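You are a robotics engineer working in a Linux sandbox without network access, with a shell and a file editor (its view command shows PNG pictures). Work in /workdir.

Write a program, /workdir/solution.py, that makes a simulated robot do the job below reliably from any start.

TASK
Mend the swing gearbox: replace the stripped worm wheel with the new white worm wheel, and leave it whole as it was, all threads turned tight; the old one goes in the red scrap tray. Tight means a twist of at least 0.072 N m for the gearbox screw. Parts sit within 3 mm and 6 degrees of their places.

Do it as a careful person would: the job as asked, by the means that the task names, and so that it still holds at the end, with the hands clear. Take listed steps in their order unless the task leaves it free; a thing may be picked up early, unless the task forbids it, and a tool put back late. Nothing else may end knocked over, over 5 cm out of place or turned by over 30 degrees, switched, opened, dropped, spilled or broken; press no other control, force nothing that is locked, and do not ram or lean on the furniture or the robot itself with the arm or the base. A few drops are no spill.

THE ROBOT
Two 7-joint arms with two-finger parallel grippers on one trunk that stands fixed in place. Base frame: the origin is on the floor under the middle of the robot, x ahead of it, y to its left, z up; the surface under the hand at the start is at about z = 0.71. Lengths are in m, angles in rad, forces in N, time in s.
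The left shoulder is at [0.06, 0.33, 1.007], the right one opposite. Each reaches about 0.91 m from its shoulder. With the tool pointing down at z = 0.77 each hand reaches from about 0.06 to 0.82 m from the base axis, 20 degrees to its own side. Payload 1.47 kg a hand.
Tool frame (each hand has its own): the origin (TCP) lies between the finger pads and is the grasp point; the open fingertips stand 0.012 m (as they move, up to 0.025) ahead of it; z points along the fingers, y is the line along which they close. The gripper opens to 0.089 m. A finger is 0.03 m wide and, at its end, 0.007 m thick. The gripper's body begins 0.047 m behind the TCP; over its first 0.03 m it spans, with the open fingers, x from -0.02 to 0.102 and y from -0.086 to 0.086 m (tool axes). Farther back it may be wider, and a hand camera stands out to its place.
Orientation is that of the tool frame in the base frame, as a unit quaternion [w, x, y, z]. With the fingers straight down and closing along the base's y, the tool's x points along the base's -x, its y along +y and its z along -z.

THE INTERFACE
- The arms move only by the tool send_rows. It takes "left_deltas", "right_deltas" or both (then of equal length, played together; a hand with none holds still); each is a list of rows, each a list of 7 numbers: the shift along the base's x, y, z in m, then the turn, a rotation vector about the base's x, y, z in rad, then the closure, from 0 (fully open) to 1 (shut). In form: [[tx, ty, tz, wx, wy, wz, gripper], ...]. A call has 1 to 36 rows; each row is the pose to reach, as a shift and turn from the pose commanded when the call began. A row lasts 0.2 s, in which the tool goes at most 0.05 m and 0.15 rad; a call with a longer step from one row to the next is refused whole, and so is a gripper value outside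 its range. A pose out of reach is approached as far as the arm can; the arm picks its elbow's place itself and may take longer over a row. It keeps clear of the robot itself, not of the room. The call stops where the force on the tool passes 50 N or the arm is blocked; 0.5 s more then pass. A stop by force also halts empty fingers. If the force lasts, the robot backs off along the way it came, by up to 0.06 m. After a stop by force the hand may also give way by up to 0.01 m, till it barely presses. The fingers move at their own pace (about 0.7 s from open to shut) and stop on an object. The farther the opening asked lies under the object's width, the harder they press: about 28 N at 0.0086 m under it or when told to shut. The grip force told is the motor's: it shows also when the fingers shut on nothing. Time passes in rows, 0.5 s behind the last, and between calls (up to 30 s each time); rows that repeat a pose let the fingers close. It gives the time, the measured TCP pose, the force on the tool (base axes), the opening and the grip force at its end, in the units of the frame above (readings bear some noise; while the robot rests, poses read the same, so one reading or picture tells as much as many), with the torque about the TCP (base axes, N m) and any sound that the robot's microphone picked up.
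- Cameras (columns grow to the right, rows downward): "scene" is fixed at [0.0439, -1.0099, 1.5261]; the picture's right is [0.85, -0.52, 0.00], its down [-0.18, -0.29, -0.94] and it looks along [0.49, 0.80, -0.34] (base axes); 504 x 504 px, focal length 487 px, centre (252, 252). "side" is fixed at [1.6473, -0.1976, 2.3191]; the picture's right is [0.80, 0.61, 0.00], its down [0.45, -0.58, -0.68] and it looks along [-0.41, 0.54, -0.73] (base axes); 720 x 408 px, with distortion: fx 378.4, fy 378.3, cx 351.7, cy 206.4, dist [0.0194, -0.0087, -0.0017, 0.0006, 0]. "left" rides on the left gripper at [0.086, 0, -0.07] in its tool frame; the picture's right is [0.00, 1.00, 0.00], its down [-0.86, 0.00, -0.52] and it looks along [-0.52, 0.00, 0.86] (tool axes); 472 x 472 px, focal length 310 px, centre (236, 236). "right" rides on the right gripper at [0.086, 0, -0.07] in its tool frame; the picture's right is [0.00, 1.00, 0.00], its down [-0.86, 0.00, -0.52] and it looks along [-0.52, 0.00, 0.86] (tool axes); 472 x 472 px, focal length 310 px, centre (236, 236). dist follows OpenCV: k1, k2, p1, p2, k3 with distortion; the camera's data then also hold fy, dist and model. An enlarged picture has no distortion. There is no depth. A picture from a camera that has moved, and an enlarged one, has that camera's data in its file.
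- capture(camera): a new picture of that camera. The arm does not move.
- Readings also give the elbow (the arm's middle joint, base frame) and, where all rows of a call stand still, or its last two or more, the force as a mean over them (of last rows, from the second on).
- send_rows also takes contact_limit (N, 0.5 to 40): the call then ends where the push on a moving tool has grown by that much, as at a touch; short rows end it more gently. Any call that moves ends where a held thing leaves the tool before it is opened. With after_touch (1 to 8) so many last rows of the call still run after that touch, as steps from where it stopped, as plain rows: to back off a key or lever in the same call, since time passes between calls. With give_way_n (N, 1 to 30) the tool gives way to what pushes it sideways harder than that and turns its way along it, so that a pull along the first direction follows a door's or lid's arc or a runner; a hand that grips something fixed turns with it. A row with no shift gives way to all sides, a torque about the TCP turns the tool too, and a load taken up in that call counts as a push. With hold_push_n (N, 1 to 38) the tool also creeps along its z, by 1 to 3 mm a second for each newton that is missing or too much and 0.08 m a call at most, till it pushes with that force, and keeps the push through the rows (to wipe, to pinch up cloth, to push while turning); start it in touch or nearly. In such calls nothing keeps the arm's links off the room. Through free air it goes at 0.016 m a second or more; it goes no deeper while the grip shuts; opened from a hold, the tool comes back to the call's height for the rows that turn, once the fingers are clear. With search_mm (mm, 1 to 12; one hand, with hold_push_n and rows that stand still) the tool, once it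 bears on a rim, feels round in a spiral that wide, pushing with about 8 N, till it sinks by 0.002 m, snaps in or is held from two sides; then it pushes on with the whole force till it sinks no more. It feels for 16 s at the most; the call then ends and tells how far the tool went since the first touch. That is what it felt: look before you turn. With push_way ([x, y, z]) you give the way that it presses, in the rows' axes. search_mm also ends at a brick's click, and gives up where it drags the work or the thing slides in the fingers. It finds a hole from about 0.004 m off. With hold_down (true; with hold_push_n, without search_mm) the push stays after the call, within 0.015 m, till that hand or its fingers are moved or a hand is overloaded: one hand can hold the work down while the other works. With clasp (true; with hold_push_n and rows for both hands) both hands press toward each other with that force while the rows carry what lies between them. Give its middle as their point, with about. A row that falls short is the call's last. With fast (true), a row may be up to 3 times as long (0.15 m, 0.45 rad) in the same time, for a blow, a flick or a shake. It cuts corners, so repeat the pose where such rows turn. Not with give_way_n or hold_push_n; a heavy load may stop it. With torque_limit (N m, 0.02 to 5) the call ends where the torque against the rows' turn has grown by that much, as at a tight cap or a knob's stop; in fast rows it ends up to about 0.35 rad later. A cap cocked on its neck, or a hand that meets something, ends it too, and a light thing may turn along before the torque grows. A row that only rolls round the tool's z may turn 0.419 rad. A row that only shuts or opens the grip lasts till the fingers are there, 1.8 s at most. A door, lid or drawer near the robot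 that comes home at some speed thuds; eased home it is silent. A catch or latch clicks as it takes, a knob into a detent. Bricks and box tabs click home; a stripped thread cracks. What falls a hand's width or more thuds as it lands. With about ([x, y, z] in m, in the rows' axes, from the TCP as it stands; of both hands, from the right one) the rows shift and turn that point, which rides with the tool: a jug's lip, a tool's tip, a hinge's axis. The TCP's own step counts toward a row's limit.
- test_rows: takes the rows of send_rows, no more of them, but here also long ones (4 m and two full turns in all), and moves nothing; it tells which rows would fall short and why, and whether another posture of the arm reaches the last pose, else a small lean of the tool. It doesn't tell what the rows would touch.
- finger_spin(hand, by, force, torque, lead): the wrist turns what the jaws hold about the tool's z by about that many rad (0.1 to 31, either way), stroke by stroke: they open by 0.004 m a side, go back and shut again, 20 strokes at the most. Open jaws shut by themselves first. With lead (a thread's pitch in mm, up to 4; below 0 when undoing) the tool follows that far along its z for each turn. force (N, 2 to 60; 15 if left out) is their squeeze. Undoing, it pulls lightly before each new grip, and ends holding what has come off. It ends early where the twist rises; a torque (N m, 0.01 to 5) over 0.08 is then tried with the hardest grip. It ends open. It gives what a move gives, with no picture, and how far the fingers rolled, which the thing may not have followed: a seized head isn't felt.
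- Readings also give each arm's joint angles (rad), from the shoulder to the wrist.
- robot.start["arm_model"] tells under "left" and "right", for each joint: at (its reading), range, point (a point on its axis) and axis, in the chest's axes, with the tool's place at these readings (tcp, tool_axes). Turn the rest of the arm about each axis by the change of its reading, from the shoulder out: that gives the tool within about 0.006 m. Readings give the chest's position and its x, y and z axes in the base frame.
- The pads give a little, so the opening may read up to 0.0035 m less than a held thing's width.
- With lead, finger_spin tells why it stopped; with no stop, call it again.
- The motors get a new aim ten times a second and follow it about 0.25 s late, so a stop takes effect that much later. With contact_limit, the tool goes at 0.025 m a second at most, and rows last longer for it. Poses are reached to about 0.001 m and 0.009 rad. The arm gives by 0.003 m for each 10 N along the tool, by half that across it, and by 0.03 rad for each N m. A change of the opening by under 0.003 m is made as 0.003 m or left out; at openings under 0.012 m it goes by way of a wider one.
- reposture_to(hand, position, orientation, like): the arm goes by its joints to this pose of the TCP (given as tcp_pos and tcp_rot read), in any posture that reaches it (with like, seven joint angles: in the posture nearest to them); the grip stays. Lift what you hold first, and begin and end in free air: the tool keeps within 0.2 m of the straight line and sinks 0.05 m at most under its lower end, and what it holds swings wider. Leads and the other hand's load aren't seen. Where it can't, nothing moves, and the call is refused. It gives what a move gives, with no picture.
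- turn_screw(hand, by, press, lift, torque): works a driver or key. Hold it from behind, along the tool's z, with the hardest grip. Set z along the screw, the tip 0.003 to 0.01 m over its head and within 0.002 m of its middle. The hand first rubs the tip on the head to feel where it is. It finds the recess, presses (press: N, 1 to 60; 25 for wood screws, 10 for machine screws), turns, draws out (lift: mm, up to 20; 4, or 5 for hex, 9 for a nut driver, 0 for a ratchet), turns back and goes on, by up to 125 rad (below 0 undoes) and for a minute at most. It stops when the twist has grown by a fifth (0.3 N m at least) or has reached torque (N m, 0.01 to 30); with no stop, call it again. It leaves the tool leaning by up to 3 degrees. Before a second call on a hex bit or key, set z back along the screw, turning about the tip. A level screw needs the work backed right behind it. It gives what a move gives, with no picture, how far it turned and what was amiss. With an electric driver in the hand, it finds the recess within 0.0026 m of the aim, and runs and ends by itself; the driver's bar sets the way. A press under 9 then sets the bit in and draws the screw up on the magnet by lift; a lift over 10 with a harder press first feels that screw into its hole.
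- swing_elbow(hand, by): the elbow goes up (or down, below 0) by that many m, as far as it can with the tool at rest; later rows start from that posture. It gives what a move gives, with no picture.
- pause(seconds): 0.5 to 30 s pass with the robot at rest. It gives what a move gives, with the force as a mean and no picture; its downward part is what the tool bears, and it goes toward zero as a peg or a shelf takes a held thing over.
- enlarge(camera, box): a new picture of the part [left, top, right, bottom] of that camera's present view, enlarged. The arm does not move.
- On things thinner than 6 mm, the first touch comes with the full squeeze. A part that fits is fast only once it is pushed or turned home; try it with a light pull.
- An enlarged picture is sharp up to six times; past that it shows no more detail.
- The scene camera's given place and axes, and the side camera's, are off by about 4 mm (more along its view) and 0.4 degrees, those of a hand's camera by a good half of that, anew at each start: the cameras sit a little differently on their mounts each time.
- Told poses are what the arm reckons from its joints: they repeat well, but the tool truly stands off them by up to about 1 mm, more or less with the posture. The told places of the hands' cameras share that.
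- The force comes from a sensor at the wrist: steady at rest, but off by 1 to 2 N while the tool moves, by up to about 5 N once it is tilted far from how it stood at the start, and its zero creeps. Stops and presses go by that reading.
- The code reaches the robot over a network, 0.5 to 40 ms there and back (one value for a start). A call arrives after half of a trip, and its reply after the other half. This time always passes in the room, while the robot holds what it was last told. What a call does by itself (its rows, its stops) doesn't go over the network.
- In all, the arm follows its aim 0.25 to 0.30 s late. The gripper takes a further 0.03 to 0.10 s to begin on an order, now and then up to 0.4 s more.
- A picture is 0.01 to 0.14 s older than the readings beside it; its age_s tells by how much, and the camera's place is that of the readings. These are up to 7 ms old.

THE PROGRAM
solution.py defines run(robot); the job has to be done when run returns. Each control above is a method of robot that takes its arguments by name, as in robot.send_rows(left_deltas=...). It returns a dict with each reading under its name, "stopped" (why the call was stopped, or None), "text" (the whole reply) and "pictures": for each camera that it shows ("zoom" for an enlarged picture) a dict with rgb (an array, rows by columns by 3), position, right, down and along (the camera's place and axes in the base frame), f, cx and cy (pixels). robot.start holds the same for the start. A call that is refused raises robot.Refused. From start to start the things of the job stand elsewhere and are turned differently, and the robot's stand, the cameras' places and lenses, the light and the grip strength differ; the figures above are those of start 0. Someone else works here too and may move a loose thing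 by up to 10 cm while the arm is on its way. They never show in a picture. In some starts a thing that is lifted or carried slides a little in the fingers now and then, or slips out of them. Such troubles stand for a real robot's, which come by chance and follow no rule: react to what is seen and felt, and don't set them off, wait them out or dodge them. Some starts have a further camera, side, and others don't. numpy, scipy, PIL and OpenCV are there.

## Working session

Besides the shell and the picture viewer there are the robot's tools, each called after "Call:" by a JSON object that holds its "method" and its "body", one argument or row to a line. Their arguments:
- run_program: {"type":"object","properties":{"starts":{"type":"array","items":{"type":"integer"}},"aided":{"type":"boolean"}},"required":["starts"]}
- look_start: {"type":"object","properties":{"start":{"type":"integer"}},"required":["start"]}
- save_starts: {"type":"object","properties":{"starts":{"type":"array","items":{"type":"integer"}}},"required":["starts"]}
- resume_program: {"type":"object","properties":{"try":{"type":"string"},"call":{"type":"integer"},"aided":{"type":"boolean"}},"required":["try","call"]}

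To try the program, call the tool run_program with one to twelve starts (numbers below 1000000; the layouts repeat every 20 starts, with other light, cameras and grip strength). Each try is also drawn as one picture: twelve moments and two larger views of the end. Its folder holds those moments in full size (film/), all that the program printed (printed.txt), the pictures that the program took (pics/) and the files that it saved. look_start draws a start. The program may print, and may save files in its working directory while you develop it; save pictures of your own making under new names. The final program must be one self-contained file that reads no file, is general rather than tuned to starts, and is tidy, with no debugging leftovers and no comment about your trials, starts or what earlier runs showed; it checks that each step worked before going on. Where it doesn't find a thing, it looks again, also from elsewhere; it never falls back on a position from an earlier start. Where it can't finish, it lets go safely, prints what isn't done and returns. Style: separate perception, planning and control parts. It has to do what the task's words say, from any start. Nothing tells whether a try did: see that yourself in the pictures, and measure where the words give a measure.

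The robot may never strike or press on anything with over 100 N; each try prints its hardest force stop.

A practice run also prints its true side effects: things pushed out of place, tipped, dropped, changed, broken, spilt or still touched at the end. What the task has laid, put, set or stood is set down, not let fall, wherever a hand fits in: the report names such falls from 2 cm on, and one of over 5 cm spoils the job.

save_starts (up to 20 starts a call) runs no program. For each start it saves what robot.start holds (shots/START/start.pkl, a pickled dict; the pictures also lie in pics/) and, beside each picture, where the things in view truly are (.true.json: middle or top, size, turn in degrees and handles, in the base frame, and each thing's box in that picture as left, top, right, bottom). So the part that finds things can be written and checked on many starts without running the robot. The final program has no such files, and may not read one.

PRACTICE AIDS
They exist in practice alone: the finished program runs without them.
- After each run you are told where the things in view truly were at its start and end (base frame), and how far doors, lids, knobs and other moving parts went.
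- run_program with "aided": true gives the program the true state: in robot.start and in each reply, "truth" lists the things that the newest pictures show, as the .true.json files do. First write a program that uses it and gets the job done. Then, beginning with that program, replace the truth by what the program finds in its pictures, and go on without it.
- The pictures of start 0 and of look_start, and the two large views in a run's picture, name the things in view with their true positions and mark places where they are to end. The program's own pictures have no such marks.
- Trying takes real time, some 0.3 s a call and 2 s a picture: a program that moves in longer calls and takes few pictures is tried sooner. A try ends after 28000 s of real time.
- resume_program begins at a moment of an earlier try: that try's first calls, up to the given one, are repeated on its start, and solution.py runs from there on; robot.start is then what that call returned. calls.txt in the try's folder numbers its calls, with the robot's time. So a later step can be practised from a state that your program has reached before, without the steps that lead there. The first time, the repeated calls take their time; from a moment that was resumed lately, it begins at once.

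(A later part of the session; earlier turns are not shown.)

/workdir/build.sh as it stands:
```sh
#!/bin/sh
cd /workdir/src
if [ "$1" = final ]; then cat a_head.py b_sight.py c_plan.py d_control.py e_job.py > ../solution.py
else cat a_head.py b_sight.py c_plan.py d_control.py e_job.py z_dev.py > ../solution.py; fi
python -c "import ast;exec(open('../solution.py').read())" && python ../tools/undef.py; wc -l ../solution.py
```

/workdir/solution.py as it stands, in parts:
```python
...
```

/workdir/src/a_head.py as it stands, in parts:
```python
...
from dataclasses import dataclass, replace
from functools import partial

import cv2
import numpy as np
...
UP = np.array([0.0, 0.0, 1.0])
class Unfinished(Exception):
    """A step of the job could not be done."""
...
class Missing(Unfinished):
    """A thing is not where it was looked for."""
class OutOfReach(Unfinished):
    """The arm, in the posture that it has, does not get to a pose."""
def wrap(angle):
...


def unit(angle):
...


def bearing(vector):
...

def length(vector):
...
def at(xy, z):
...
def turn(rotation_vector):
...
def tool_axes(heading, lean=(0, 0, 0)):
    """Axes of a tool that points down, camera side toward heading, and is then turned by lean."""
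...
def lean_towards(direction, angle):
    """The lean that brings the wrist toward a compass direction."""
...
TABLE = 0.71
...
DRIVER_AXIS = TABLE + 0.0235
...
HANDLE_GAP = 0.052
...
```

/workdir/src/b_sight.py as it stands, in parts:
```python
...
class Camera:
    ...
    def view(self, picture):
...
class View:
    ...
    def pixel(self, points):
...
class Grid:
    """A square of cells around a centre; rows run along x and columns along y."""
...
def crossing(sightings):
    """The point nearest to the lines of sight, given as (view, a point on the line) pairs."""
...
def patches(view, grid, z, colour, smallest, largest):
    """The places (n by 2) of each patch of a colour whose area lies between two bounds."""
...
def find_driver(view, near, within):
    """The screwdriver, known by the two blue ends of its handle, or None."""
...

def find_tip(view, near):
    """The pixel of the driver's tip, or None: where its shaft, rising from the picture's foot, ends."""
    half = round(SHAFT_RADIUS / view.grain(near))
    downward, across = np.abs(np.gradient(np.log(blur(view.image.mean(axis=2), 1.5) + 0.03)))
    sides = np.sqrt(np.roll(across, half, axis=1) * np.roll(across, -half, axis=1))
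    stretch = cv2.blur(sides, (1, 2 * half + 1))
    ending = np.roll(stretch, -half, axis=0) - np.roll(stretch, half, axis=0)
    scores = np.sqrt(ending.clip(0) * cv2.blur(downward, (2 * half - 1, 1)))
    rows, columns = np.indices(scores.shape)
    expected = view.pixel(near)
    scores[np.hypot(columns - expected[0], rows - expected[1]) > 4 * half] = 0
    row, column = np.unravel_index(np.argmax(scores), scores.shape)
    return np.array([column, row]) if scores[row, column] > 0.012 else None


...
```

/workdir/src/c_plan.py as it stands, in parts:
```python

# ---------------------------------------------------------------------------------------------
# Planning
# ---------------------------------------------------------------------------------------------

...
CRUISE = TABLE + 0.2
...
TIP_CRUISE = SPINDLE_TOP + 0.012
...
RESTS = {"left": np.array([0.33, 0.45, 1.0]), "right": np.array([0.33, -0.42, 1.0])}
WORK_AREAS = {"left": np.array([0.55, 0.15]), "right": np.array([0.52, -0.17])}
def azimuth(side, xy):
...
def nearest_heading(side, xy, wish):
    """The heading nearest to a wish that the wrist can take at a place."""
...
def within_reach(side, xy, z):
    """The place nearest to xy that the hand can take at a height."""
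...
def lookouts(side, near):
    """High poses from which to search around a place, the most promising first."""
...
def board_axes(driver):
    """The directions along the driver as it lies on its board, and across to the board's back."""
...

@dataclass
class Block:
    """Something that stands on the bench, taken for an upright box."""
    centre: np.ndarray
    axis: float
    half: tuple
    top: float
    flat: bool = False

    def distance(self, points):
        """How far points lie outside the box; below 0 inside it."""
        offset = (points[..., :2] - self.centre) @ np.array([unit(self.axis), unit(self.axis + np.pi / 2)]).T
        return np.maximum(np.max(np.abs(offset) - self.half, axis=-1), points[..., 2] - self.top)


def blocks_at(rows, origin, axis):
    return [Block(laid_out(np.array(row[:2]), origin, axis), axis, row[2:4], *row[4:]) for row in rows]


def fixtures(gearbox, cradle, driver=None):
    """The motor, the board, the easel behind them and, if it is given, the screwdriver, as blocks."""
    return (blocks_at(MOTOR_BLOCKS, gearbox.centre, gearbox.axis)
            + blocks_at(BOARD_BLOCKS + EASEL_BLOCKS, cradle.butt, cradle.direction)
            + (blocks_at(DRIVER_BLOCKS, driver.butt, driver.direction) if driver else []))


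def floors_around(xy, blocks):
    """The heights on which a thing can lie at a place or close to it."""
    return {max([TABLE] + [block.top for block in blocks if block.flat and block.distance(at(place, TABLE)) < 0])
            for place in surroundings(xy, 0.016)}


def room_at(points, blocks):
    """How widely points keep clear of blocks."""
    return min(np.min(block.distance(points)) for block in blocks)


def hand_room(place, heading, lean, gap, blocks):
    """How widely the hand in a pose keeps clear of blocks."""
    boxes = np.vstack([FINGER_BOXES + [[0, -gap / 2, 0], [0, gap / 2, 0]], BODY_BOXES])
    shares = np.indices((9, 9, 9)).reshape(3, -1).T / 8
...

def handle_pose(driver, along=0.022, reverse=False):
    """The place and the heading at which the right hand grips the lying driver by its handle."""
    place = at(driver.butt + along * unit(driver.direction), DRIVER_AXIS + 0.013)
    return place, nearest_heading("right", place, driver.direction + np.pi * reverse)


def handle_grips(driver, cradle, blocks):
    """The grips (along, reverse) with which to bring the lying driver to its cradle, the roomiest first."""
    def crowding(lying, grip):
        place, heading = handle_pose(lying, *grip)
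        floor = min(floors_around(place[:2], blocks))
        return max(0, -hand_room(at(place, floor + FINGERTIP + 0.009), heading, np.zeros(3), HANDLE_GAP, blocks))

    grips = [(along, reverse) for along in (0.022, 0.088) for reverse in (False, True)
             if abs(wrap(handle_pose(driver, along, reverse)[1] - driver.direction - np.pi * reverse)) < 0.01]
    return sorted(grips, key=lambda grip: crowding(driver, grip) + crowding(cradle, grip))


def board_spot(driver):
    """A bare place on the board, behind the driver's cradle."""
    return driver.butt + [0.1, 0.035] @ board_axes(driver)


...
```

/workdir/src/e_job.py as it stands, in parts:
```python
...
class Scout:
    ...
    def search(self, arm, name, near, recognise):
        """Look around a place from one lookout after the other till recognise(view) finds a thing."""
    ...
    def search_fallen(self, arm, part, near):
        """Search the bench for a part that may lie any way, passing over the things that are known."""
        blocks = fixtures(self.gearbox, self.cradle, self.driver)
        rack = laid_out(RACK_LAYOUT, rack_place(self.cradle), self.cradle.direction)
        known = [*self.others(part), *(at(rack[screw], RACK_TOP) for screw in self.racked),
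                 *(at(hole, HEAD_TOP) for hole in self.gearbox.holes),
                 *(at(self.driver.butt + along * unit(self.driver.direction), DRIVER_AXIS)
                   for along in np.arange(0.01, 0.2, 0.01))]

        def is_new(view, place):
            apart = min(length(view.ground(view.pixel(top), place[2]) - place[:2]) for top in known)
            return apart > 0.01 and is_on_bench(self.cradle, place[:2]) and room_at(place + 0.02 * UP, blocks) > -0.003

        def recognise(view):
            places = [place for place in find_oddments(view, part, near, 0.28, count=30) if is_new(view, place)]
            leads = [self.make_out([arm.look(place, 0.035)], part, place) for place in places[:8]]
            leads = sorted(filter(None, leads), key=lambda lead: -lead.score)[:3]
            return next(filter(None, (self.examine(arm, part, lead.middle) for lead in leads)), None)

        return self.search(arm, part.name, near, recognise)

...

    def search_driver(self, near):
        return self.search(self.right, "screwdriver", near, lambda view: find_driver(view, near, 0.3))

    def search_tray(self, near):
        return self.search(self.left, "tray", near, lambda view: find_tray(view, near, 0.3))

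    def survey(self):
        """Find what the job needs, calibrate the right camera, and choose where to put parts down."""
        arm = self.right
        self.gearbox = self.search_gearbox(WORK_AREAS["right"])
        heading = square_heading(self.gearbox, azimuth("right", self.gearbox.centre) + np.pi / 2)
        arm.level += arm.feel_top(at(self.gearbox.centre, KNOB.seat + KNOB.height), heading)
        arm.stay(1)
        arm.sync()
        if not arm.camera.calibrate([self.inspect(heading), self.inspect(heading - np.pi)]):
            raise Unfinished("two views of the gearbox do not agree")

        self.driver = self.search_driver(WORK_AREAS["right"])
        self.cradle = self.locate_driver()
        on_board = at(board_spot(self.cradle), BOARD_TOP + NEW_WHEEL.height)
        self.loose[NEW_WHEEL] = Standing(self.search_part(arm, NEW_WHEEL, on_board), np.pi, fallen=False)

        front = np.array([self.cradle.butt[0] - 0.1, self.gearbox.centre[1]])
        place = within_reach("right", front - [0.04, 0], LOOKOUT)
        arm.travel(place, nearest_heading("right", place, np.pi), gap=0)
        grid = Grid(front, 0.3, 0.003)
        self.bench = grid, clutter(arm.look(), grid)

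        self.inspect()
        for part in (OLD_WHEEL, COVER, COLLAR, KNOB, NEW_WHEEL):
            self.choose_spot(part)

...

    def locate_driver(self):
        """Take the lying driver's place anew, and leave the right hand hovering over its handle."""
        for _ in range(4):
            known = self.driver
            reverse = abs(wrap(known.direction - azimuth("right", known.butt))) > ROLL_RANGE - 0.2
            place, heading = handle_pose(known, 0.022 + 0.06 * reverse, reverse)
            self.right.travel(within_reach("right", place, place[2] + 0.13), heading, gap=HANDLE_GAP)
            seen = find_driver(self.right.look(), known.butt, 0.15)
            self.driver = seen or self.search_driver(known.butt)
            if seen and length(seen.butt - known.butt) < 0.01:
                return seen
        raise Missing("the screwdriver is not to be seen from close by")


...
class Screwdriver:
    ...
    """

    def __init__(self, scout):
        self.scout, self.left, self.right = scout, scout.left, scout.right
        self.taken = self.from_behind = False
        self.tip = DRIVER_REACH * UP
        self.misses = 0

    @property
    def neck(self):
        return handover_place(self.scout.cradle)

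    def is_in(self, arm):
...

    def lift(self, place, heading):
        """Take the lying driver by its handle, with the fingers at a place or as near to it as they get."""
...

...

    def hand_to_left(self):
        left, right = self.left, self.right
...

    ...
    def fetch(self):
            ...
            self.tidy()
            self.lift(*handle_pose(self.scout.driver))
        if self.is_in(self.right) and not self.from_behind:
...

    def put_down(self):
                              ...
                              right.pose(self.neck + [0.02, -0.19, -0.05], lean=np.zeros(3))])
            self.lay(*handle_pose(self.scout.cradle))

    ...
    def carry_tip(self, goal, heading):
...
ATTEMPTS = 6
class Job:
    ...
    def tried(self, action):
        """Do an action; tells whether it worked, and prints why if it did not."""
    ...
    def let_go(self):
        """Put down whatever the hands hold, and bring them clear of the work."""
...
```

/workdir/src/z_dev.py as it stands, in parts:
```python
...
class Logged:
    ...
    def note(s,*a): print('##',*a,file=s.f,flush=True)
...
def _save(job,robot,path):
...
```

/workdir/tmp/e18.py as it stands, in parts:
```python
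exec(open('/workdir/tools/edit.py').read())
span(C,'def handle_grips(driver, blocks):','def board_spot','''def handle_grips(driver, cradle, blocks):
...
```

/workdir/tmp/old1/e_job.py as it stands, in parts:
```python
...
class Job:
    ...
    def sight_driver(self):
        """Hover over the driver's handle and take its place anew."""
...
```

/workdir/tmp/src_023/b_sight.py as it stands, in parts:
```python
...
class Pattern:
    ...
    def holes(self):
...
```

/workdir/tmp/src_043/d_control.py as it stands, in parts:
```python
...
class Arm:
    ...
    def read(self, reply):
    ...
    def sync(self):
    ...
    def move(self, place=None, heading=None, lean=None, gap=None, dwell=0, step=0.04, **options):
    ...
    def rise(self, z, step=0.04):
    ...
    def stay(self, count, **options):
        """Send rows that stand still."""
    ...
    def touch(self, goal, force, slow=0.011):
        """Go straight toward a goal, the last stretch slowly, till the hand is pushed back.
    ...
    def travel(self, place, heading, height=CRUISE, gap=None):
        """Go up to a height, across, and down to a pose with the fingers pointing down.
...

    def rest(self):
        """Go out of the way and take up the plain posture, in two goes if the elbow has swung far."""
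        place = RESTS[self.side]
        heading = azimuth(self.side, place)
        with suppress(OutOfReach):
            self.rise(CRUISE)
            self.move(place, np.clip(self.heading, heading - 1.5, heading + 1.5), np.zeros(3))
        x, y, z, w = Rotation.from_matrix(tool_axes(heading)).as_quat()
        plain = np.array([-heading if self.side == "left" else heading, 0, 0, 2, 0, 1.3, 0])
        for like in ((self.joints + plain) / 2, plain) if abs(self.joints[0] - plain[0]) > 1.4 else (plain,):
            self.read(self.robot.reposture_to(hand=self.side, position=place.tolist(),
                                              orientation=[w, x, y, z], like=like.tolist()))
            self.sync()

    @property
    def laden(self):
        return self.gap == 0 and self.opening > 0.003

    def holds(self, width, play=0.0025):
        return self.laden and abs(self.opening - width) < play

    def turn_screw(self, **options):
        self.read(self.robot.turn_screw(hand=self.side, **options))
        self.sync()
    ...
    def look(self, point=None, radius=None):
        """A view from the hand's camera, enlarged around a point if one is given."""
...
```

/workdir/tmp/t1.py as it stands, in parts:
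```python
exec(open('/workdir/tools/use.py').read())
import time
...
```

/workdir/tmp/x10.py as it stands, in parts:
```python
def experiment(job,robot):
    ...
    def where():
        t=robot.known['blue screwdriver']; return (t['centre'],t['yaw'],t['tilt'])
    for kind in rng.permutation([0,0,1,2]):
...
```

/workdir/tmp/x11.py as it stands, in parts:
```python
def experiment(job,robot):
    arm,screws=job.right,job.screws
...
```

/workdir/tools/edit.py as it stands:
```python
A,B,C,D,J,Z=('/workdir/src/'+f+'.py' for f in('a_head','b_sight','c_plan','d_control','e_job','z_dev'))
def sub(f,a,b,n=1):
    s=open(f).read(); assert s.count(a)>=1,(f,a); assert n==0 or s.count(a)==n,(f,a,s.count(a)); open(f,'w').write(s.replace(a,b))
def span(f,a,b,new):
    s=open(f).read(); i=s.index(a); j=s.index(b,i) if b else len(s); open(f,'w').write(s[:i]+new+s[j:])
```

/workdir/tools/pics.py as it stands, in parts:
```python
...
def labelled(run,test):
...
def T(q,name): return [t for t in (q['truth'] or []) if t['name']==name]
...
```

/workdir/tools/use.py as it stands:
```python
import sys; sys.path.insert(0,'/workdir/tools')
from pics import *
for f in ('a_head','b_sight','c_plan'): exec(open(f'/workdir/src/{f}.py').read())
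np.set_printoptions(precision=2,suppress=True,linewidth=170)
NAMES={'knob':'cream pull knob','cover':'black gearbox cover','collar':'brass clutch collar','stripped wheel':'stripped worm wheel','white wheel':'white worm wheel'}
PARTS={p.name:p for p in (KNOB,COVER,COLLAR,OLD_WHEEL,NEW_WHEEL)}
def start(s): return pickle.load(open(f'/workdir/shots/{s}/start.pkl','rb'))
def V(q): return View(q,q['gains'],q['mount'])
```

```bash
cd /workdir && cat > tmp/t14.py <<'EOF'
exec(open('/workdir/tools/use.py').read())
import glob,os
def shaft_score(view, cap, neck):
    """How clearly a thin bar runs on from the neck, in line with the handle."""
    span = neck - cap
    along, across = np.meshgrid(np.linspace(0.3, 0.9, 40), np.linspace(-0.1, 0.1, 25))
    steps=[]
    for skew in np.linspace(-0.08,0.08,9):
        band = neck + along[..., None] * span + (across+skew*along)[..., None] * np.cross(UP, span)
        profile = np.median(np.diff(np.log(cv2.remap(view.image, np.float32(view.pixel(band)), None, cv2.INTER_LINEAR).mean(axis=2)+0.03),axis=0),axis=1)
        steps.append(np.sqrt(profile.clip(0).sum()*(-profile).clip(0).sum()))
    return max(steps)
rows=[]
for run in sorted(os.listdir('runs')):
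    if run[:3] not in('047','048','049'): continue
    seen=set()
    for q in labelled(run,lambda l: l.endswith('locate_driver') or 'search_driver' in l or l=='experiment'):
        t=T(q,'blue screwdriver')
        if not t or q['side']!='right' or t[0]['centre'][2]>0.8: continue
        t=t[0]; key=(tuple(t['centre']),tuple(q['tcp'].round(2)))
        if key in seen: continue
        seen.add(key)
        v=V(q); z=DRIVER_AXIS+0.004; c=np.array(t['centre']); d=np.radians(t['yaw'])
        blue=patches(v,Grid(c,0.35,0.0007),z,'blue',1.5e-4,3e-3)
        out=[]
        for i,neck in enumerate(blue):
            for j,cap in enumerate(blue):
                n_,c_=neck.mean(0),cap.mean(0); s=length(n_-c_)
                if 0.04<s<0.17:
                    ok=abs(wrap(bearing(n_-c_)-d))<0.6 and length(n_-c[:2])<0.05
                    A=np.array([unit(d),unit(d+np.pi/2)])
                    out.append((ok,shaft_score(v,at(c_,z),at(n_,z)),s,len(cap)*0.49,len(neck)*0.49,*(A@(c_-c[:2])),*(A@(n_-c[:2]))))
        old=find_driver(v,c[:2],0.2)
        rows.append((run,q['n'],q['tcp'][2],t,out,old))
pickle.dump([r[:5]+(None if r[5] is None else (r[5].butt,r[5].direction),) for r in rows],open('tmp/drv.pkl','wb'))
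good=np.array([o[1:] for r in rows for o in r[4] if o[0]]); bad=np.array([o[1:] for r in rows for o in r[4] if not o[0]])
np.set_printoptions(precision=3)
print(len(rows),len(good),len(bad)); print(np.percentile(good,[0,2,10,50,90,98,100],axis=0)); print(np.percentile(bad[:,:4],[0,50,90,98,100],axis=0))
for r in rows:
    if r[4]:
        b=max(r[4],key=lambda o:o[1])
        if not b[0] or b[1]<0.6: print(r[0],r[1],round(r[2],2),r[3]['centre'],r[3]['tilt'],[(bool(o[0]),round(float(o[1]),2),round(o[2],3)) for o in r[4]],r[5] is not None)
    elif r[5] is not None: print('missed',r[0],r[1])
EOF
python3 tmp/t14.py | cut -c1-220 | head -70
```

```text
429 386 454
[[   0.       0.074  171.99   163.17    -0.146   -0.061   -0.029   -0.027]
 [   0.       0.077  291.648  356.328   -0.107   -0.005   -0.017   -0.006]
 [   0.       0.079  344.47   510.09    -0.098   -0.003   -0.015   -0.002]
 [   0.       0.083  414.295  556.64    -0.095   -0.      -0.013    0.   ]
 [   1.451    0.086  569.38   665.91    -0.092    0.001   -0.01     0.003]
 [   1.762    0.098  705.796  812.273   -0.09     0.004   -0.004    0.006]
 [   2.259    0.121 1679.72  1237.25    -0.067    0.051    0.022    0.017]]
[[   0.       0.046  163.17   171.99 ]
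 [   0.045    0.082  558.6    417.97 ]
 [   0.13     0.086  795.515  691.096]
 [   0.303    0.115 1915.9   1915.9  ]
 [   0.52     0.139 2768.99  2768.99 ]]
047_start220 24 0.88 [0.467, -0.34, 0.733] 0 [(False, 0.0, 0.084), (True, 0.0, 0.084)] True
047_start220 120 1.03 [0.429, -0.255, 0.723] 119 [(False, 0.0, 0.079), (True, 0.54, 0.079)] True
047_start220 126 0.88 [0.429, -0.255, 0.723] 119 [(False, 0.06, 0.08), (True, 0.0, 0.08)] True
047_start220 143 0.88 [0.429, -0.255, 0.724] 116 [(False, 0.06, 0.081), (True, 0.0, 0.081)] True
047_start220 151 0.88 [0.429, -0.254, 0.724] 114 [(False, 0.06, 0.081), (True, 0.0, 0.081)] True
047_start220 214 0.88 [0.429, -0.253, 0.724] 101 [(False, 0.05, 0.08), (True, 0.0, 0.08)] True
047_start220 222 0.88 [0.429, -0.253, 0.724] 101 [(False, 0.04, 0.08), (True, 0.0, 0.08)] True
047_start220 257 0.88 [0.429, -0.253, 0.724] 101 [(False, 0.04, 0.08), (True, 0.0, 0.08)] True
047_start220 265 0.88 [0.429, -0.252, 0.724] 101 [(False, 0.04, 0.08), (True, 0.0, 0.08)] True
047_start220 274 0.88 [0.43, -0.252, 0.724] 101 [(False, 0.03, 0.08), (True, 0.0, 0.08)] True
047_start221 36 0.88 [0.612, -0.187, 0.733] 0 [(False, 0.27, 0.085), (True, 0.0, 0.085)] True
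047_start221 94 0.88 [0.612, -0.187, 0.733] 0 [(False, 0.32, 0.084), (True, 0.0, 0.084)] True
047_start221 152 0.88 [0.614, -0.19, 0.733] 0 [(False, 0.29, 0.084), (True, 0.0, 0.084)] True
047_start221 155 0.88 [0.614, -0.19, 0.733] 0 [(False, 0.3, 0.084), (True, 0.0, 0.084)] True
047_start221 198 0.88 [0.574, -0.107, 0.728] 32 [(False, 0.02, 0.081), (True, 0.0, 0.081)] True
047_start221 211 0.88 [0.613, -0.182, 0.733] 22 [(False, 0.3, 0.086), (True, 0.0, 0.086)] True
047_start221 259 0.88 [0.659, -0.234, 0.733] 22 [(True, 0.0, 0.084), (False, 0.09, 0.084)] True
047_start221 273 0.88 [0.61, -0.187, 0.733] 22 [(False, 0.35, 0.084), (True, 0.0, 0.084)] True
047_start221 307 0.88 [0.527, -0.27, 0.722] 101 [(False, 0.05, 0.082), (True, 0.0, 0.082)] True
047_start221 324 0.88 [0.528, -0.27, 0.722] 101 [(False, 0.05, 0.082), (True, 0.0, 0.082)] True
047_start221 332 0.88 [0.528, -0.269, 0.722] 101 [(False, 0.05, 0.082), (True, 0.0, 0.082)] True
047_start221 374 0.88 [0.527, -0.269, 0.722] 101 [(False, 0.05, 0.082), (True, 0.0, 0.082)] True
047_start221 434 0.88 [0.528, -0.269, 0.722] 101 [(False, 0.04, 0.082), (True, 0.0, 0.082)] True
047_start223 21 1.03 [0.564, -0.341, 0.733] 0 [(False, 0.03, 0.078), (True, 0.47, 0.078)] True
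047_start223 24 0.88 [0.564, -0.341, 0.733] 0 [(False, 0.06, 0.084), (True, 0.0, 0.084)] True
047_start223 104 0.88 [0.566, -0.325, 0.737] 22 [(False, 0.04, 0.083), (True, 0.0, 0.083)] True
047_start223 118 0.88 [0.563, -0.341, 0.733] 22 [(False, 0.04, 0.084), (True, 0.0, 0.084)] True
047_start223 161 0.88 [0.565, -0.135, 0.718] 157 [(False, 0.1, 0.081), (True, 0.0, 0.081)] True
047_start223 164 0.8 [0.565, -0.135, 0.718] 157 [(False, 0.08, 0.082), (True, 0.0, 0.082)] True
047_start223 179 0.79 [0.565, -0.135, 0.718] 157 [(False, 0.08, 0.082), (True, 0.0, 0.082)] True
047_start223 194 0.79 [0.565, -0.135, 0.718] 157 [(False, 0.07, 0.082), (True, 0.0, 0.082)] True
047_start228 24 0.88 [0.464, -0.298, 0.733] 0 [(False, 0.05, 0.084), (True, 0.0, 0.084)] True
047_start228 82 0.88 [0.464, -0.298, 0.733] 0 [(False, 0.04, 0.083), (True, 0.0, 0.083)] True
047_start228 125 0.88 [0.475, -0.246, 0.733] 65 [(False, 0.04, 0.083), (True, 0.0, 0.083)] True
047_start228 138 0.88 [0.461, -0.297, 0.733] 65 [(False, 0.05, 0.084), (True, 0.0, 0.084)] True
047_start228 169 0.88 [0.508, -0.366, 0.734] 43 [(False, 0.04, 0.083), (True, 0.0, 0.083)] True
047_start228 183 0.88 [0.467, -0.296, 0.734] 43 [(False, 0.04, 0.084), (True, 0.0, 0.084)] True
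047_start228 186 0.88 [0.467, -0.296, 0.734] 43 [(False, 0.04, 0.084), (True, 0.0, 0.084)] True
047_start228 220 1.03 [0.511, -0.168, 0.718] 173 [(True, 0.44, 0.085), (False, 0.07, 0.085)] True
047_start228 240 0.88 [0.464, -0.293, 0.726] 173 [(False, 0.06, 0.084), (True, 0.0, 0.084)] True
047_start228 288 0.88 [0.607, -0.073, 0.718] 157 [(False, 0.26, 0.08), (True, 0.0, 0.08)] True
047_start228 297 0.88 [0.607, -0.073, 0.718] 157 [(False, 0.16, 0.08), (True, 0.0, 0.08)] True
047_start228 306 0.88 [0.609, -0.072, 0.718] 173 [(False, 0.26, 0.08), (True, 0.0, 0.08)] True
047_start228 315 0.88 [0.61, -0.072, 0.718] 173 [(False, 0.08, 0.08), (True, 0.0, 0.08)] True
047_start228 338 0.88 [0.463, -0.294, 0.726] 173 [(False, 0.03, 0.084), (True, 0.0, 0.084)] True
047_start231 24 0.88 [0.467, -0.34, 0.733] 0 [(False, 0.08, 0.084), (True, 0.0, 0.084)] True
047_start231 158 0.74 [0.478, -0.223, 0.724] 101 [(True, 0.59, 0.078), (False, 0.0, 0.078)] True
047_start232 21 1.03 [0.562, -0.295, 0.733] 0 [(True, 0.49, 0.079), (False, 0.05, 0.079)] True
047_start232 24 0.88 [0.562, -0.295, 0.733] 0 [(False, 0.08, 0.084), (True, 0.0, 0.084)] True
047_start232 82 0.88 [0.562, -0.295, 0.733] 0 [(False, 0.06, 0.084), (True, 0.0, 0.084)] True
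047_start232 140 0.88 [0.561, -0.292, 0.734] 16 [(False, 0.12, 0.086), (True, 0.0, 0.086)] True
047_start232 149 0.88 [0.556, -0.293, 0.734] 16 [(False, 0.12, 0.085), (True, 0.0, 0.085)] True
047_start232 163 0.88 [0.554, -0.298, 0.733] 22 [(False, 0.13, 0.083), (True, 0.0, 0.083)] True
047_start232 166 0.88 [0.554, -0.298, 0.733] 22 [(False, 0.11, 0.084), (True, 0.0, 0.084)] True
047_start232 186 0.88 [0.554, -0.285, 0.734] 9 [(False, 0.14, 0.086), (True, 0.27, 0.086)] True
047_start232 189 0.88 [0.554, -0.285, 0.734] 9 [(False, 0.14, 0.085), (True, 0.0, 0.085)] True
047_start232 203 0.88 [0.556, -0.296, 0.737] 35 [(False, 0.13, 0.084), (True, 0.0, 0.084)] True
```

```bash
cd /workdir && cp -r src tmp/src_049 && cat > tmp/e19.py <<'EOF'
exec(open('/workdir/tools/edit.py').read())
sub(A,'from functools import partial\n','from functools import partial\nfrom itertools import permutations, product\n')
span(B,'''@dataclass
class Driver:''','def find_tip(','''@dataclass
class Driver:
    """The screwdriver as it lies, by the middles of the two blue ends of its handle."""
    cap: np.ndarray
    neck: np.ndarray

    def __post_init__(self):
        self.misfit = abs(length(self.neck - self.cap) - 0.081)
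        self.way = (self.neck - self.cap) / length(self.neck - self.cap)
        self.butt, self.direction = self.point(0)[:2], bearing(self.way)
        self.slope = np.arcsin(-self.way[2]) * (abs(self.way[2]) > 0.25)

    def point(self, along):
        return (self.cap + self.neck) / 2 + (along - 0.051) * self.way

    def cradled(self):
        """The driver at the same place, but at just the height that it has in its cradle."""
        return Driver(at(self.cap, DRIVER_AXIS), at(self.neck, DRIVER_AXIS))

    def lies_like(self, other):
        return length(self.butt - other.butt) < 0.018 and abs(wrap(self.direction - other.direction)) < 0.13


def find_handles(view, near, within):
    """The pairs of blue patches that may be the driver's handle, taken to lie flat, the likeliest first."""
    blue = patches(view, Grid(near, within + 0.1, 0.0007), DRIVER_AXIS, "blue", 1.5e-4, 3e-3)
    found = []
    for cap, neck in permutations(blue, 2):
        span = neck.mean(axis=0) - cap.mean(axis=0)
        if 0.035 < length(span) < 0.15 and np.std(neck @ span) > np.std(cap @ span):
            found.append(Driver(at(cap.mean(axis=0), DRIVER_AXIS), at(neck.mean(axis=0), DRIVER_AXIS)))
    return sorted(found, key=lambda driver: driver.misfit)[:3]


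def find_driver(views, near):
    """The screwdriver on which two views agree, or None; one that is propped up has an end on the bench."""
    def hovering(driver):
        return abs(min(driver.point(0.2)[2], driver.cap[2] - 0.015) - TABLE)

    for one, other in product(*(find_handles(view, near, 0.1) for view in views)):
        for ends in permutations((other.cap, other.neck)):
            seen = Driver(*(crossing(list(zip(views, end))) for end in zip((one.cap, one.neck), ends)))
            if seen.misfit < 0.012 and TABLE < seen.point(0.05)[2] < TABLE + 0.17:
                return min(seen, Driver(seen.neck, seen.cap), key=hovering) if seen.slope else seen
    return None


''')
span(C,'def handle_pose(','def board_spot','''def handle_pose(driver, along=0.022, reverse=False):
    """The place, heading and lean at which the right hand grips the lying driver by its handle."""
    lean = lean_towards(driver.direction, driver.slope)
    place = driver.point(along) + turn(lean) @ (0.013 * UP)
    return place, nearest_heading("right", place, driver.direction + np.pi * reverse), lean


def handle_grips(driver, cradle, blocks):
    """The grips (along, reverse) with which to bring the lying driver to its cradle, the roomiest first."""
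    def crowding(lying, grip):
        place, heading, lean = handle_pose(lying, *grip)
        return max(0, -hand_room(place + 0.007 * UP, heading, lean, HANDLE_GAP, blocks))

    grips = [(along, reverse) for along in (0.022, 0.088) for reverse in (False, True)
             if abs(wrap(handle_pose(driver, along, reverse)[1] - driver.direction - np.pi * reverse)) < 0.01]
    return sorted(grips, key=lambda grip: crowding(driver, grip) + crowding(cradle, grip))


''')
span(J,'    def search_driver(self, near):','    def search_tray','''    def sight_driver(self, near):
        """Look for the driver from high above a place, to either side of it; None if it is not there."""
        heading, views = azimuth("right", near), []
        for aside in (-0.06, 0.06):
            self.right.travel(within_reach("right", near[:2] + aside * unit(heading + np.pi / 2), TABLE + 0.29), heading)
            views.append(self.right.look())
        return find_driver(views, near)

    def search_driver(self, near):
        def recognise(view):
            leads = find_handles(view, near, 0.3)
            return next(filter(None, (self.sight_driver(lead.point(0.05)) for lead in leads)), None)

        return self.search(self.right, "screwdriver", near, recognise)

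''')
sub(J,'''        self.driver = self.search_driver(WORK_AREAS["right"])
        self.cradle = self.locate_driver()
''','''        self.driver = self.cradle = self.search_driver(WORK_AREAS["right"]).cradled()
''')
sub(J,'''                 *(at(self.driver.butt + along * unit(self.driver.direction), DRIVER_AXIS)
                   for along in np.arange(0.01, 0.2, 0.01))]''','''                 *map(self.driver.point, np.arange(0.01, 0.2, 0.01))]''')
span(J,'    def locate_driver(self):','\n\n# ------','''    def locate_driver(self):
        """How the driver lies; it is searched for if it is not where it was."""
        self.driver = self.sight_driver(self.driver.point(0.05)) or self.search_driver(self.cradle.butt)
        return self.driver
''')
span(J,'    def lift(self, place, heading):','    def hand_to_left(self):','''    def lift(self, place, heading, lean):
        """Take the lying driver by its handle, with the fingers at a place or as near to it as they get."""
        right = self.right
        right.travel(place + 0.045 * UP, heading, place[2] + 0.12, HANDLE_GAP)
        if right.move(lean=lean, contact_limit=8) or right.touch(place, 4, slow=0.02):
            right.move(right.aim + 0.003 * UP)
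        if right.place[2] < place[2] + 0.015:
            right.grip(0)
        self.taken, self.from_behind = True, False
        if not self.is_in(right):
            right.grip(HANDLE_GAP)
            raise Missing("the fingers did not find the screwdriver")
        right.rise(right.aim[2] + 0.04 + 0.08 * length(lean), step=0.01)

    def lay(self, *grip):
        right, (place, heading, _) = self.right, handle_pose(self.scout.cradle, *grip)
        right.travel(place + 0.035 * UP, heading)
        right.touch(place - 0.009 * UP, 3, slow=0.024)
        right.grip(HANDLE_GAP)
        right.rise(CRUISE)
        self.scout.driver, self.taken = self.scout.cradle, False

    def tidy(self):
        """See that the driver lies in its cradle, and bring it there if it does not."""
        scout = self.scout
        for _ in range(4):
            if scout.locate_driver().lies_like(scout.cradle):
                return
            seen = scout.locate_driver()
            grips = handle_grips(seen, scout.cradle, fixtures(scout.gearbox, scout.cradle))
            grip = grips[self.misses % len(grips)]
            place, heading, lean = handle_pose(seen, *grip)
            self.misses += 1
            self.lift(place - 0.005 * UP, heading, lean)
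            self.misses = 0
            self.lay(*grip)
        raise Unfinished("the screwdriver does not lie in its cradle")

''')
sub(J,'right.travel(place + 0.045 * UP, heading, place[2] + 0.12, HANDLE_GAP)','right.travel(place + 0.045 * UP, heading, place[2] + 0.16, HANDLE_GAP)')
sub(J,'self.lift(*handle_pose(self.scout.driver))','self.lift(*handle_pose(self.scout.driver.cradled()))')
sub(J,'self.lay(*handle_pose(self.scout.cradle))','self.lay()')
span(D,'    def rest(self):','    @property\n    def laden','''    def rest(self):
        """Go out of the way and take up the plain posture, in two goes if the elbow has swung far."""
        place = RESTS[self.side]
        heading = azimuth(self.side, place)
        with suppress(OutOfReach):
            self.rise(CRUISE)
            if abs(self.joints[2]) > 0.7:
                self.arrange(self.robot.swing_elbow, by=0.2)
            self.move(place, np.clip(self.heading, heading - 1.5, heading + 1.5), np.zeros(3))
        x, y, z, w = Rotation.from_matrix(tool_axes(heading)).as_quat()
        plain = np.array([-heading if self.side == "left" else heading, 0, 0, 2, 0, 1.3, 0])
        for like in ((self.joints + plain) / 2, plain) if abs(self.joints[0] - plain[0]) > 1.4 else (plain,):
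            self.arrange(self.robot.reposture_to, position=place.tolist(), orientation=[w, x, y, z], like=like.tolist())
        if length(self.place - place) > 0.03:
            raise OutOfReach(f"the {self.side} arm does not get out of the way")

    def arrange(self, control, **options):
        """Change the arm's posture with one of the robot's controls, if the robot finds a way."""
        with suppress(self.robot.Refused):
            self.read(control(hand=self.side, **options))
            self.sync()

''')
EOF
python3 tmp/e19.py && ./build.sh && cat > tmp/x10.py <<'EOF'
def experiment(job,robot):
    attempt=lambda f: any(job.tried(f) or job.let_go() for _ in range(ATTEMPTS))
    job.run(job.steps()[:1]); d=job.driver; arm=job.right
    t=robot.known['blue screwdriver']; c=job.scout.cradle; print('cradle',1000*board_axes(c)@(t['centre'][:2]-c.butt),np.degrees(c.direction)-t['yaw'])
    job.run(job.steps()[1:3])
    rng=np.random.default_rng(int(1e5*robot.start['right_tcp_pos'][0]))
    def where():
        t=robot.known['blue screwdriver']; return (t['centre'],t['yaw'],t['tilt'])
    for kind in (3,0,2,3):
        if not attempt(d.fetch): return True
        g=job.scout.gearbox
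        if kind==0:
            a,b=board_spot(job.scout.cradle),g.holes[rng.integers(3)]
            d.carry_tip(at(a+rng.random()*(b-a),TIP_CRUISE),azimuth('right',b)+1.4)
        if kind==3:
            side=g.axis+rng.uniform(1.3,2.8); aim=g.centre+rng.uniform(0.02,0.04)*unit(g.axis); b=aim+rng.uniform(0.09,0.13)*unit(side); h=nearest_heading('right',b,side+np.pi)
            d.carry_tip(at(b,TABLE+0.05),h); lean=lean_towards(side+np.pi,0.2); arm.move(at(b,TABLE+0.05)-tool_axes(h,lean)@d.tip,h,lean)
        arm.grip(0.05)
        arm.stay(6); arm.rise(1.03); arm.grip(0); job.let_go(); n=robot.n
        for place,heading in list(lookouts('right',job.scout.cradle.butt))[:1]: arm.travel(place,heading); arm.look()
        w=where(); _save(job,robot,f'state{100+robot.n}.pkl'); robot.note('STEP',100+robot.n,'after call',robot.n)
        ok=attempt(d.tidy); print('kind',kind,w,'OK' if ok else 'LOST',n,robot.n)
        if not ok: return True
    return True
EOF
cat tmp/x10.py >> solution.py
```

```text
undefined [] unused ['persistent_id', 'persistent_load']
2400 ../solution.py
```

Call:
{"method": "run_program", "body": {
  "starts": [220,221,231,232,246,316],
  "aided": true
}}

```text
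start 220: the program ran to its end; ended at 658 s after 372 calls; force stops 0; side effects: none; picture: runs/052_start220/film.png
truly, at the start (base frame, m): pedestal fan motor middle [0.497, -0.101, 0.766], turned -88.0 degrees; white worm wheel middle [0.536, -0.286, 0.736], turned 135.0 degrees; black gearbox cover middle [0.498, -0.151, 0.788], turned -88.0 degrees; gearbox screw middle [0.466, -0.122, 0.773], turned -88.0 degrees; gearbox screw middle [0.468, -0.182, 0.773], turned -88.0 degrees; gearbox screw middle [0.53, -0.18, 0.773], turned -88.0 degrees; cream pull knob middle [0.498, -0.151, 0.823], turned -88.0 degrees; gear scrap top [0.509, 0.087, 0.714], turned -80.0 degrees; red scrap tray middle [0.509, 0.087, 0.722], turned -80.0 degrees; blue screwdriver middle [0.467, -0.34, 0.733], turned -90.0 degrees; gear board middle [0.515, -0.34, 0.721], turned -90.0 degrees; gearbox leaflet middle [0.706, -0.098, 0.844], turned -90.0 degrees; copper wire middle [0.63, 0.333, 0.718]
truly, at the end (base frame, m): pedestal fan motor middle [0.497, -0.101, 0.766], turned -88.0 degrees; white worm wheel middle [0.401, 0.055, 0.728], turned 133.0 degrees; black gearbox cover middle [0.498, -0.151, 0.788], turned -88.0 degrees; gearbox screw middle [0.466, -0.122, 0.773], turned -89.0 degrees; gearbox screw middle [0.468, -0.182, 0.773], turned -88.0 degrees; gearbox screw middle [0.53, -0.18, 0.773], turned -88.0 degrees; cream pull knob middle [0.355, -0.206, 0.72], turned 34.0 degrees; gear scrap top [0.509, 0.087, 0.714], turned -80.0 degrees; blue screwdriver middle [0.474, -0.344, 0.73], turned -87.0 degrees; gear board middle [0.516, -0.341, 0.721], turned -91.0 degrees; gearbox leaflet middle [0.712, -0.099, 0.844], turned -91.0 degrees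; wire spool middle [0.35, 0.794, 0.785], turned -90.0 degrees; red scrap tray middle [0.509, 0.087, 0.722], turned -80.0 degrees; copper wire middle [0.63, 0.333, 0.718]
truly, parts that move: red side cutters handle turns from 0 (shut) to 38 (open) degrees: -0 at the start, -0 to -0 on the way, -0 at the end
The gearbox is mended.
cradle [103.9257  -1.9559] -0.579956909319435
The gearbox is mended.
kind 3 ([0.38, -0.112, 0.723], -102.0, 79) OK 128 159
kind 0 ([0.406, -0.293, 0.727], -1.0, 22) OK 199 224
kind 2 ([0.408, -0.056, 0.725], -73.0, 22) OK 261 299
kind 3 ([0.467, -0.093, 0.763], 157.0, 130) OK 340 372
calls 372 cpu 13

start 221: the program ran to its end; ended at 224 s after 129 calls; force stops 0; side effects: none; picture: runs/052_start221/film.png
truly, at the start (base frame, m): pedestal fan motor middle [0.665, 0.045, 0.766], turned -90.0 degrees; white worm wheel middle [0.717, -0.14, 0.736], turned 73.0 degrees; black gearbox cover middle [0.665, -0.005, 0.788], turned -90.0 degrees; gearbox screw middle [0.634, 0.025, 0.773], turned -90.0 degrees; gearbox screw middle [0.634, -0.035, 0.773], turned -90.0 degrees; gearbox screw middle [0.696, -0.035, 0.773], turned -90.0 degrees; cream pull knob middle [0.665, -0.005, 0.823], turned -90.0 degrees; gear scrap top [0.676, 0.24, 0.714], turned -76.0 degrees; blue screwdriver middle [0.612, -0.187, 0.733], turned -88.0 degrees; gear board middle [0.66, -0.186, 0.721], turned -88.0 degrees; red scrap tray middle [0.676, 0.24, 0.722], turned -76.0 degrees
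truly, at the end (base frame, m): pedestal fan motor middle [0.665, 0.045, 0.766], turned -90.0 degrees; white worm wheel middle [0.457, -0.088, 0.728], turned 73.0 degrees; black gearbox cover middle [0.665, -0.005, 0.788], turned -90.0 degrees; gearbox screw middle [0.634, 0.025, 0.773], turned -90.0 degrees; gearbox screw middle [0.634, -0.035, 0.773], turned -90.0 degrees; gearbox screw middle [0.696, -0.035, 0.773], turned -90.0 degrees; cream pull knob middle [0.458, -0.014, 0.723], turned -90.0 degrees; gear scrap top [0.676, 0.24, 0.714], turned -76.0 degrees; blue screwdriver middle [0.631, 0.011, 0.785], turned -153.0 degrees; gearbox leaflet middle [0.856, 0.052, 0.844], turned -90.0 degrees; gear board middle [0.66, -0.186, 0.721], turned -88.0 degrees; red scrap tray middle [0.676, 0.24, 0.722], turned -76.0 degrees
truly, parts that move: red side cutters handle turns from 0 (shut) to 38 (open) degrees: -0 at the start, -0 to -0 on the way, -0 at the end
The gearbox is mended.
cradle [103.8417  -1.9935] -0.8439373580631155
The gearbox is mended.
CRASH OutOfReach('the right arm does not reach [ 0.617 -0.01   1.03 ]') 129 experiment>rise
calls 129 cpu 9

start 231: the program ran to its end; ended at 740 s after 423 calls; force stops 0; side effects: none; picture: runs/052_start231/film.png
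truly, at the start (base frame, m): pedestal fan motor middle [0.432, -0.104, 0.766], turned -136.0 degrees; white worm wheel middle [0.582, -0.362, 0.737], turned -90.0 degrees; black gearbox cover middle [0.396, -0.138, 0.788], turned -136.0 degrees; gearbox screw middle [0.396, -0.095, 0.773], turned -136.0 degrees; cream pull knob middle [0.396, -0.138, 0.823], turned -136.0 degrees; gear scrap top [0.514, 0.107, 0.714], turned -83.0 degrees; red scrap tray middle [0.514, 0.107, 0.722], turned -83.0 degrees; blue screwdriver middle [0.467, -0.34, 0.733], turned -90.0 degrees; gear board middle [0.515, -0.34, 0.721], turned -90.0 degrees; gearbox leaflet middle [0.706, -0.098, 0.844], turned -90.0 degrees; copper wire middle [0.63, 0.333, 0.718]
truly, at the end (base frame, m): pedestal fan motor middle [0.432, -0.104, 0.766], turned -136.0 degrees; white worm wheel middle [0.313, 0.139, 0.728], turned -113.0 degrees; black gearbox cover middle [0.396, -0.138, 0.788], turned -136.0 degrees; gearbox screw middle [0.396, -0.095, 0.773], turned -136.0 degrees; gearbox screw middle [0.353, -0.137, 0.773], turned -136.0 degrees; gearbox screw middle [0.396, -0.182, 0.773], turned -137.0 degrees; cream pull knob middle [0.393, 0.129, 0.723], turned -121.0 degrees; gear scrap top [0.514, 0.107, 0.714], turned -83.0 degrees; blue screwdriver middle [0.473, -0.34, 0.731], turned -87.0 degrees; gear board middle [0.517, -0.342, 0.721], turned -92.0 degrees; gearbox leaflet middle [0.709, -0.098, 0.844], turned -88.0 degrees; wire spool middle [0.35, 0.794, 0.785], turned -90.0 degrees; copper wire middle [0.63, 0.333, 0.718]; red scrap tray middle [0.514, 0.107, 0.722], turned -83.0 degrees
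truly, parts that move: red side cutters handle turns from 0 (shut) to 38 (open) degrees: -0 at the start, -0 to -0 on the way, -0 at the end
The gearbox is mended.
cradle [104.07    -0.8999] -0.6367062669815624
The gearbox is mended.
kind 3 ([0.3, 0.018, 0.721], -108.0, 115) OK 128 165
kind 0 ([0.536, -0.303, 0.73], -149.0, 100) OK 205 236
kind 2 ([0.408, -0.164, 0.784], 6.0, 157) OK 273 306
call 370 experiment>tidy>lay>travel: what the right hand held has slipped from it
kind 3 ([0.393, -0.107, 0.789], 142.0, 79) OK 347 423
calls 423 cpu 15

start 232: the program ran to its end; ended at 540 s after 381 calls; force stops 0; side effects: none; picture: runs/052_start232/film.png
truly, at the start (base frame, m): pedestal fan motor middle [0.61, -0.054, 0.766], turned -92.0 degrees; white worm wheel middle [0.667, -0.273, 0.736], turned 34.0 degrees; black gearbox cover middle [0.608, -0.104, 0.788], turned -93.0 degrees; gearbox screw middle [0.578, -0.073, 0.773], turned -92.0 degrees; gearbox screw middle [0.575, -0.133, 0.773], turned -92.0 degrees; cream pull knob middle [0.608, -0.104, 0.823], turned -92.0 degrees; gear scrap top [0.622, 0.143, 0.714], turned -85.0 degrees; blue screwdriver middle [0.562, -0.295, 0.733], turned -90.0 degrees; red scrap tray middle [0.622, 0.143, 0.722], turned -85.0 degrees; gear board middle [0.61, -0.296, 0.721], turned -90.0 degrees
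truly, at the end (base frame, m): pedestal fan motor middle [0.61, -0.054, 0.766], turned -92.0 degrees; white worm wheel middle [0.387, -0.096, 0.728], turned 35.0 degrees; black gearbox cover middle [0.608, -0.104, 0.788], turned -93.0 degrees; cream pull knob middle [0.411, -0.167, 0.723], turned -92.0 degrees; gear scrap top [0.622, 0.143, 0.714], turned -85.0 degrees; gear board middle [0.61, -0.3, 0.721], turned -89.0 degrees; blue screwdriver middle [0.583, -0.133, 0.79], turned -121.0 degrees
truly, parts that move: red side cutters handle turns from 0 (shut) to 38 (open) degrees: -0 at the start, -0 to -0 on the way, -0 at the end
The gearbox is mended.
cradle [103.2546  -0.3564] -1.2407988341237797
The gearbox is mended.
call 161 experiment>tidy>locate_driver>search_driver>search: the screwdriver is not to be seen
call 203 experiment>tidy>locate_driver>search_driver>search: the screwdriver is not to be seen
call 245 experiment>tidy>locate_driver>search_driver>search: the screwdriver is not to be seen
call 287 experiment>tidy>locate_driver>search_driver>search: the screwdriver is not to be seen
call 329 experiment>tidy>locate_driver>search_driver>search: the screwdriver is not to be seen
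call 371 experiment>tidy>locate_driver>search_driver>search: the screwdriver is not to be seen
kind 3 ([0.583, -0.133, 0.79], -121.0, 122) LOST 127 381
calls 381 cpu 26

start 246: the program ran to its end; ended at 714 s after 429 calls; force stops 0; side effects: none; picture: runs/052_start246/film.png
truly, at the start (base frame, m): pedestal fan motor middle [0.503, -0.058, 0.766], turned -91.0 degrees; white worm wheel middle [0.524, -0.291, 0.736], turned 8.0 degrees; black gearbox cover middle [0.502, -0.108, 0.788], turned -91.0 degrees; gearbox screw middle [0.472, -0.077, 0.773], turned -91.0 degrees; gearbox screw middle [0.47, -0.137, 0.773], turned -91.0 degrees; gearbox screw middle [0.532, -0.138, 0.773], turned -91.0 degrees; cream pull knob middle [0.502, -0.108, 0.823], turned -91.0 degrees; gear scrap top [0.525, 0.121, 0.714], turned -87.0 degrees; red scrap tray middle [0.525, 0.121, 0.722], turned -87.0 degrees; blue screwdriver middle [0.467, -0.29, 0.733], turned -90.0 degrees; copper wire middle [0.63, 0.383, 0.718]; gear board middle [0.515, -0.29, 0.721], turned -90.0 degrees; gearbox leaflet middle [0.706, -0.048, 0.844], turned -90.0 degrees
truly, at the end (base frame, m): pedestal fan motor middle [0.503, -0.058, 0.766], turned -91.0 degrees; white worm wheel middle [0.3, -0.145, 0.728], turned 9.0 degrees; black gearbox cover middle [0.502, -0.108, 0.788], turned -91.0 degrees; gearbox screw middle [0.472, -0.077, 0.773], turned -91.0 degrees; gearbox screw middle [0.47, -0.137, 0.773], turned -91.0 degrees; gearbox screw middle [0.532, -0.138, 0.773], turned -91.0 degrees; cream pull knob middle [0.282, -0.058, 0.72], turned 40.0 degrees; gear scrap top [0.525, 0.121, 0.714], turned -87.0 degrees; blue screwdriver middle [0.471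, -0.29, 0.726], turned -91.0 degrees; gear board middle [0.519, -0.295, 0.721], turned -90.0 degrees; gearbox leaflet middle [0.706, -0.048, 0.844], turned -90.0 degrees; copper wire middle [0.63, 0.383, 0.718]; red scrap tray middle [0.525, 0.121, 0.722], turned -87.0 degrees; wire spool middle [0.35, 0.844, 0.785], turned -90.0 degrees
truly, parts that move: red side cutters handle turns from 0 (shut) to 38 (open) degrees: -0 at the start, -0 to -0 on the way, -0 at the end
The gearbox is mended.
cradle [102.2327  -1.7533] -0.5283408341157951
The gearbox is mended.
kind 3 ([0.395, -0.135, 0.718], -78.0, 157) OK 126 151
kind 0 ([0.403, -0.264, 0.718], 80.0, 157) OK 191 216
call 275 experiment>tidy>lift>grip>stay: the fingers did not find the screwdriver
call 299 experiment>tidy>lift>grip>stay: the fingers did not find the screwdriver
call 323 experiment>tidy>lift>grip>stay: the fingers did not find the screwdriver
kind 2 ([0.451, -0.052, 0.761], 176.0, 140) OK 253 357
kind 3 ([0.387, -0.06, 0.718], -98.0, 157) OK 398 429
calls 429 cpu 13

start 316: the program ran to its end; ended at 744 s after 460 calls; force stops 0; side effects: none; picture: runs/052_start316/film.png
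truly, at the start (base frame, m): pedestal fan motor middle [0.57, -0.002, 0.766], turned -84.0 degrees; white worm wheel middle [0.661, -0.153, 0.736], turned 6.0 degrees; black gearbox cover middle [0.576, -0.052, 0.788], turned -84.0 degrees; gearbox screw middle [0.542, -0.026, 0.773], turned -84.0 degrees; gearbox screw middle [0.548, -0.085, 0.773], turned -84.0 degrees; gearbox screw middle [0.61, -0.079, 0.773], turned -84.0 degrees; cream pull knob middle [0.576, -0.052, 0.823], turned -84.0 degrees; gear scrap top [0.619, 0.181, 0.714], turned -88.0 degrees; red scrap tray middle [0.619, 0.181, 0.722], turned -88.0 degrees; blue screwdriver middle [0.567, -0.24, 0.733], turned -90.0 degrees; copper wire middle [0.73, 0.433, 0.718]; gearbox leaflet middle [0.806, 0.002, 0.844], turned -90.0 degrees; gear board middle [0.615, -0.24, 0.721], turned -90.0 degrees
truly, at the end (base frame, m): pedestal fan motor middle [0.57, -0.002, 0.766], turned -84.0 degrees; white worm wheel middle [0.442, -0.211, 0.728], turned 6.0 degrees; black gearbox cover middle [0.576, -0.052, 0.788], turned -84.0 degrees; cream pull knob middle [0.401, -0.148, 0.723], turned -83.0 degrees; gear scrap top [0.619, 0.181, 0.714], turned -88.0 degrees; gear board middle [0.614, -0.241, 0.721], turned -91.0 degrees
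truly, parts that move: red side cutters handle turns from 0 (shut) to 38 (open) degrees: -0 at the start, -0 to -0 on the way, -0 at the end
The gearbox is mended.
cradle [103.3989  -1.7059] -0.6767055568256382
The gearbox is mended.
kind 3 ([0.541, -0.034, 0.783], -166.0, 128) OK 129 184
call 246 experiment>tidy>lift>grip>stay: the fingers did not find the screwdriver
kind 0 ([0.625, -0.136, 0.733], -119.0, 43) OK 224 279
call 338 experiment>tidy>lift>grip>stay: the fingers did not find the screwdriver
call 362 experiment>tidy>lift>grip>stay: the fingers did not find the screwdriver
call 382 experiment>tidy>lift>travel: something is in the way of the right hand
call 402 experiment>tidy>lift>travel: something is in the way of the right hand
call 426 experiment>tidy>lift>grip>stay: the fingers did not find the screwdriver
call 450 experiment>tidy>lift>grip>stay: the fingers did not find the screwdriver
kind 2 ([0.505, -0.052, 0.722], -84.0, 101) LOST 316 460
calls 460 cpu 14
```

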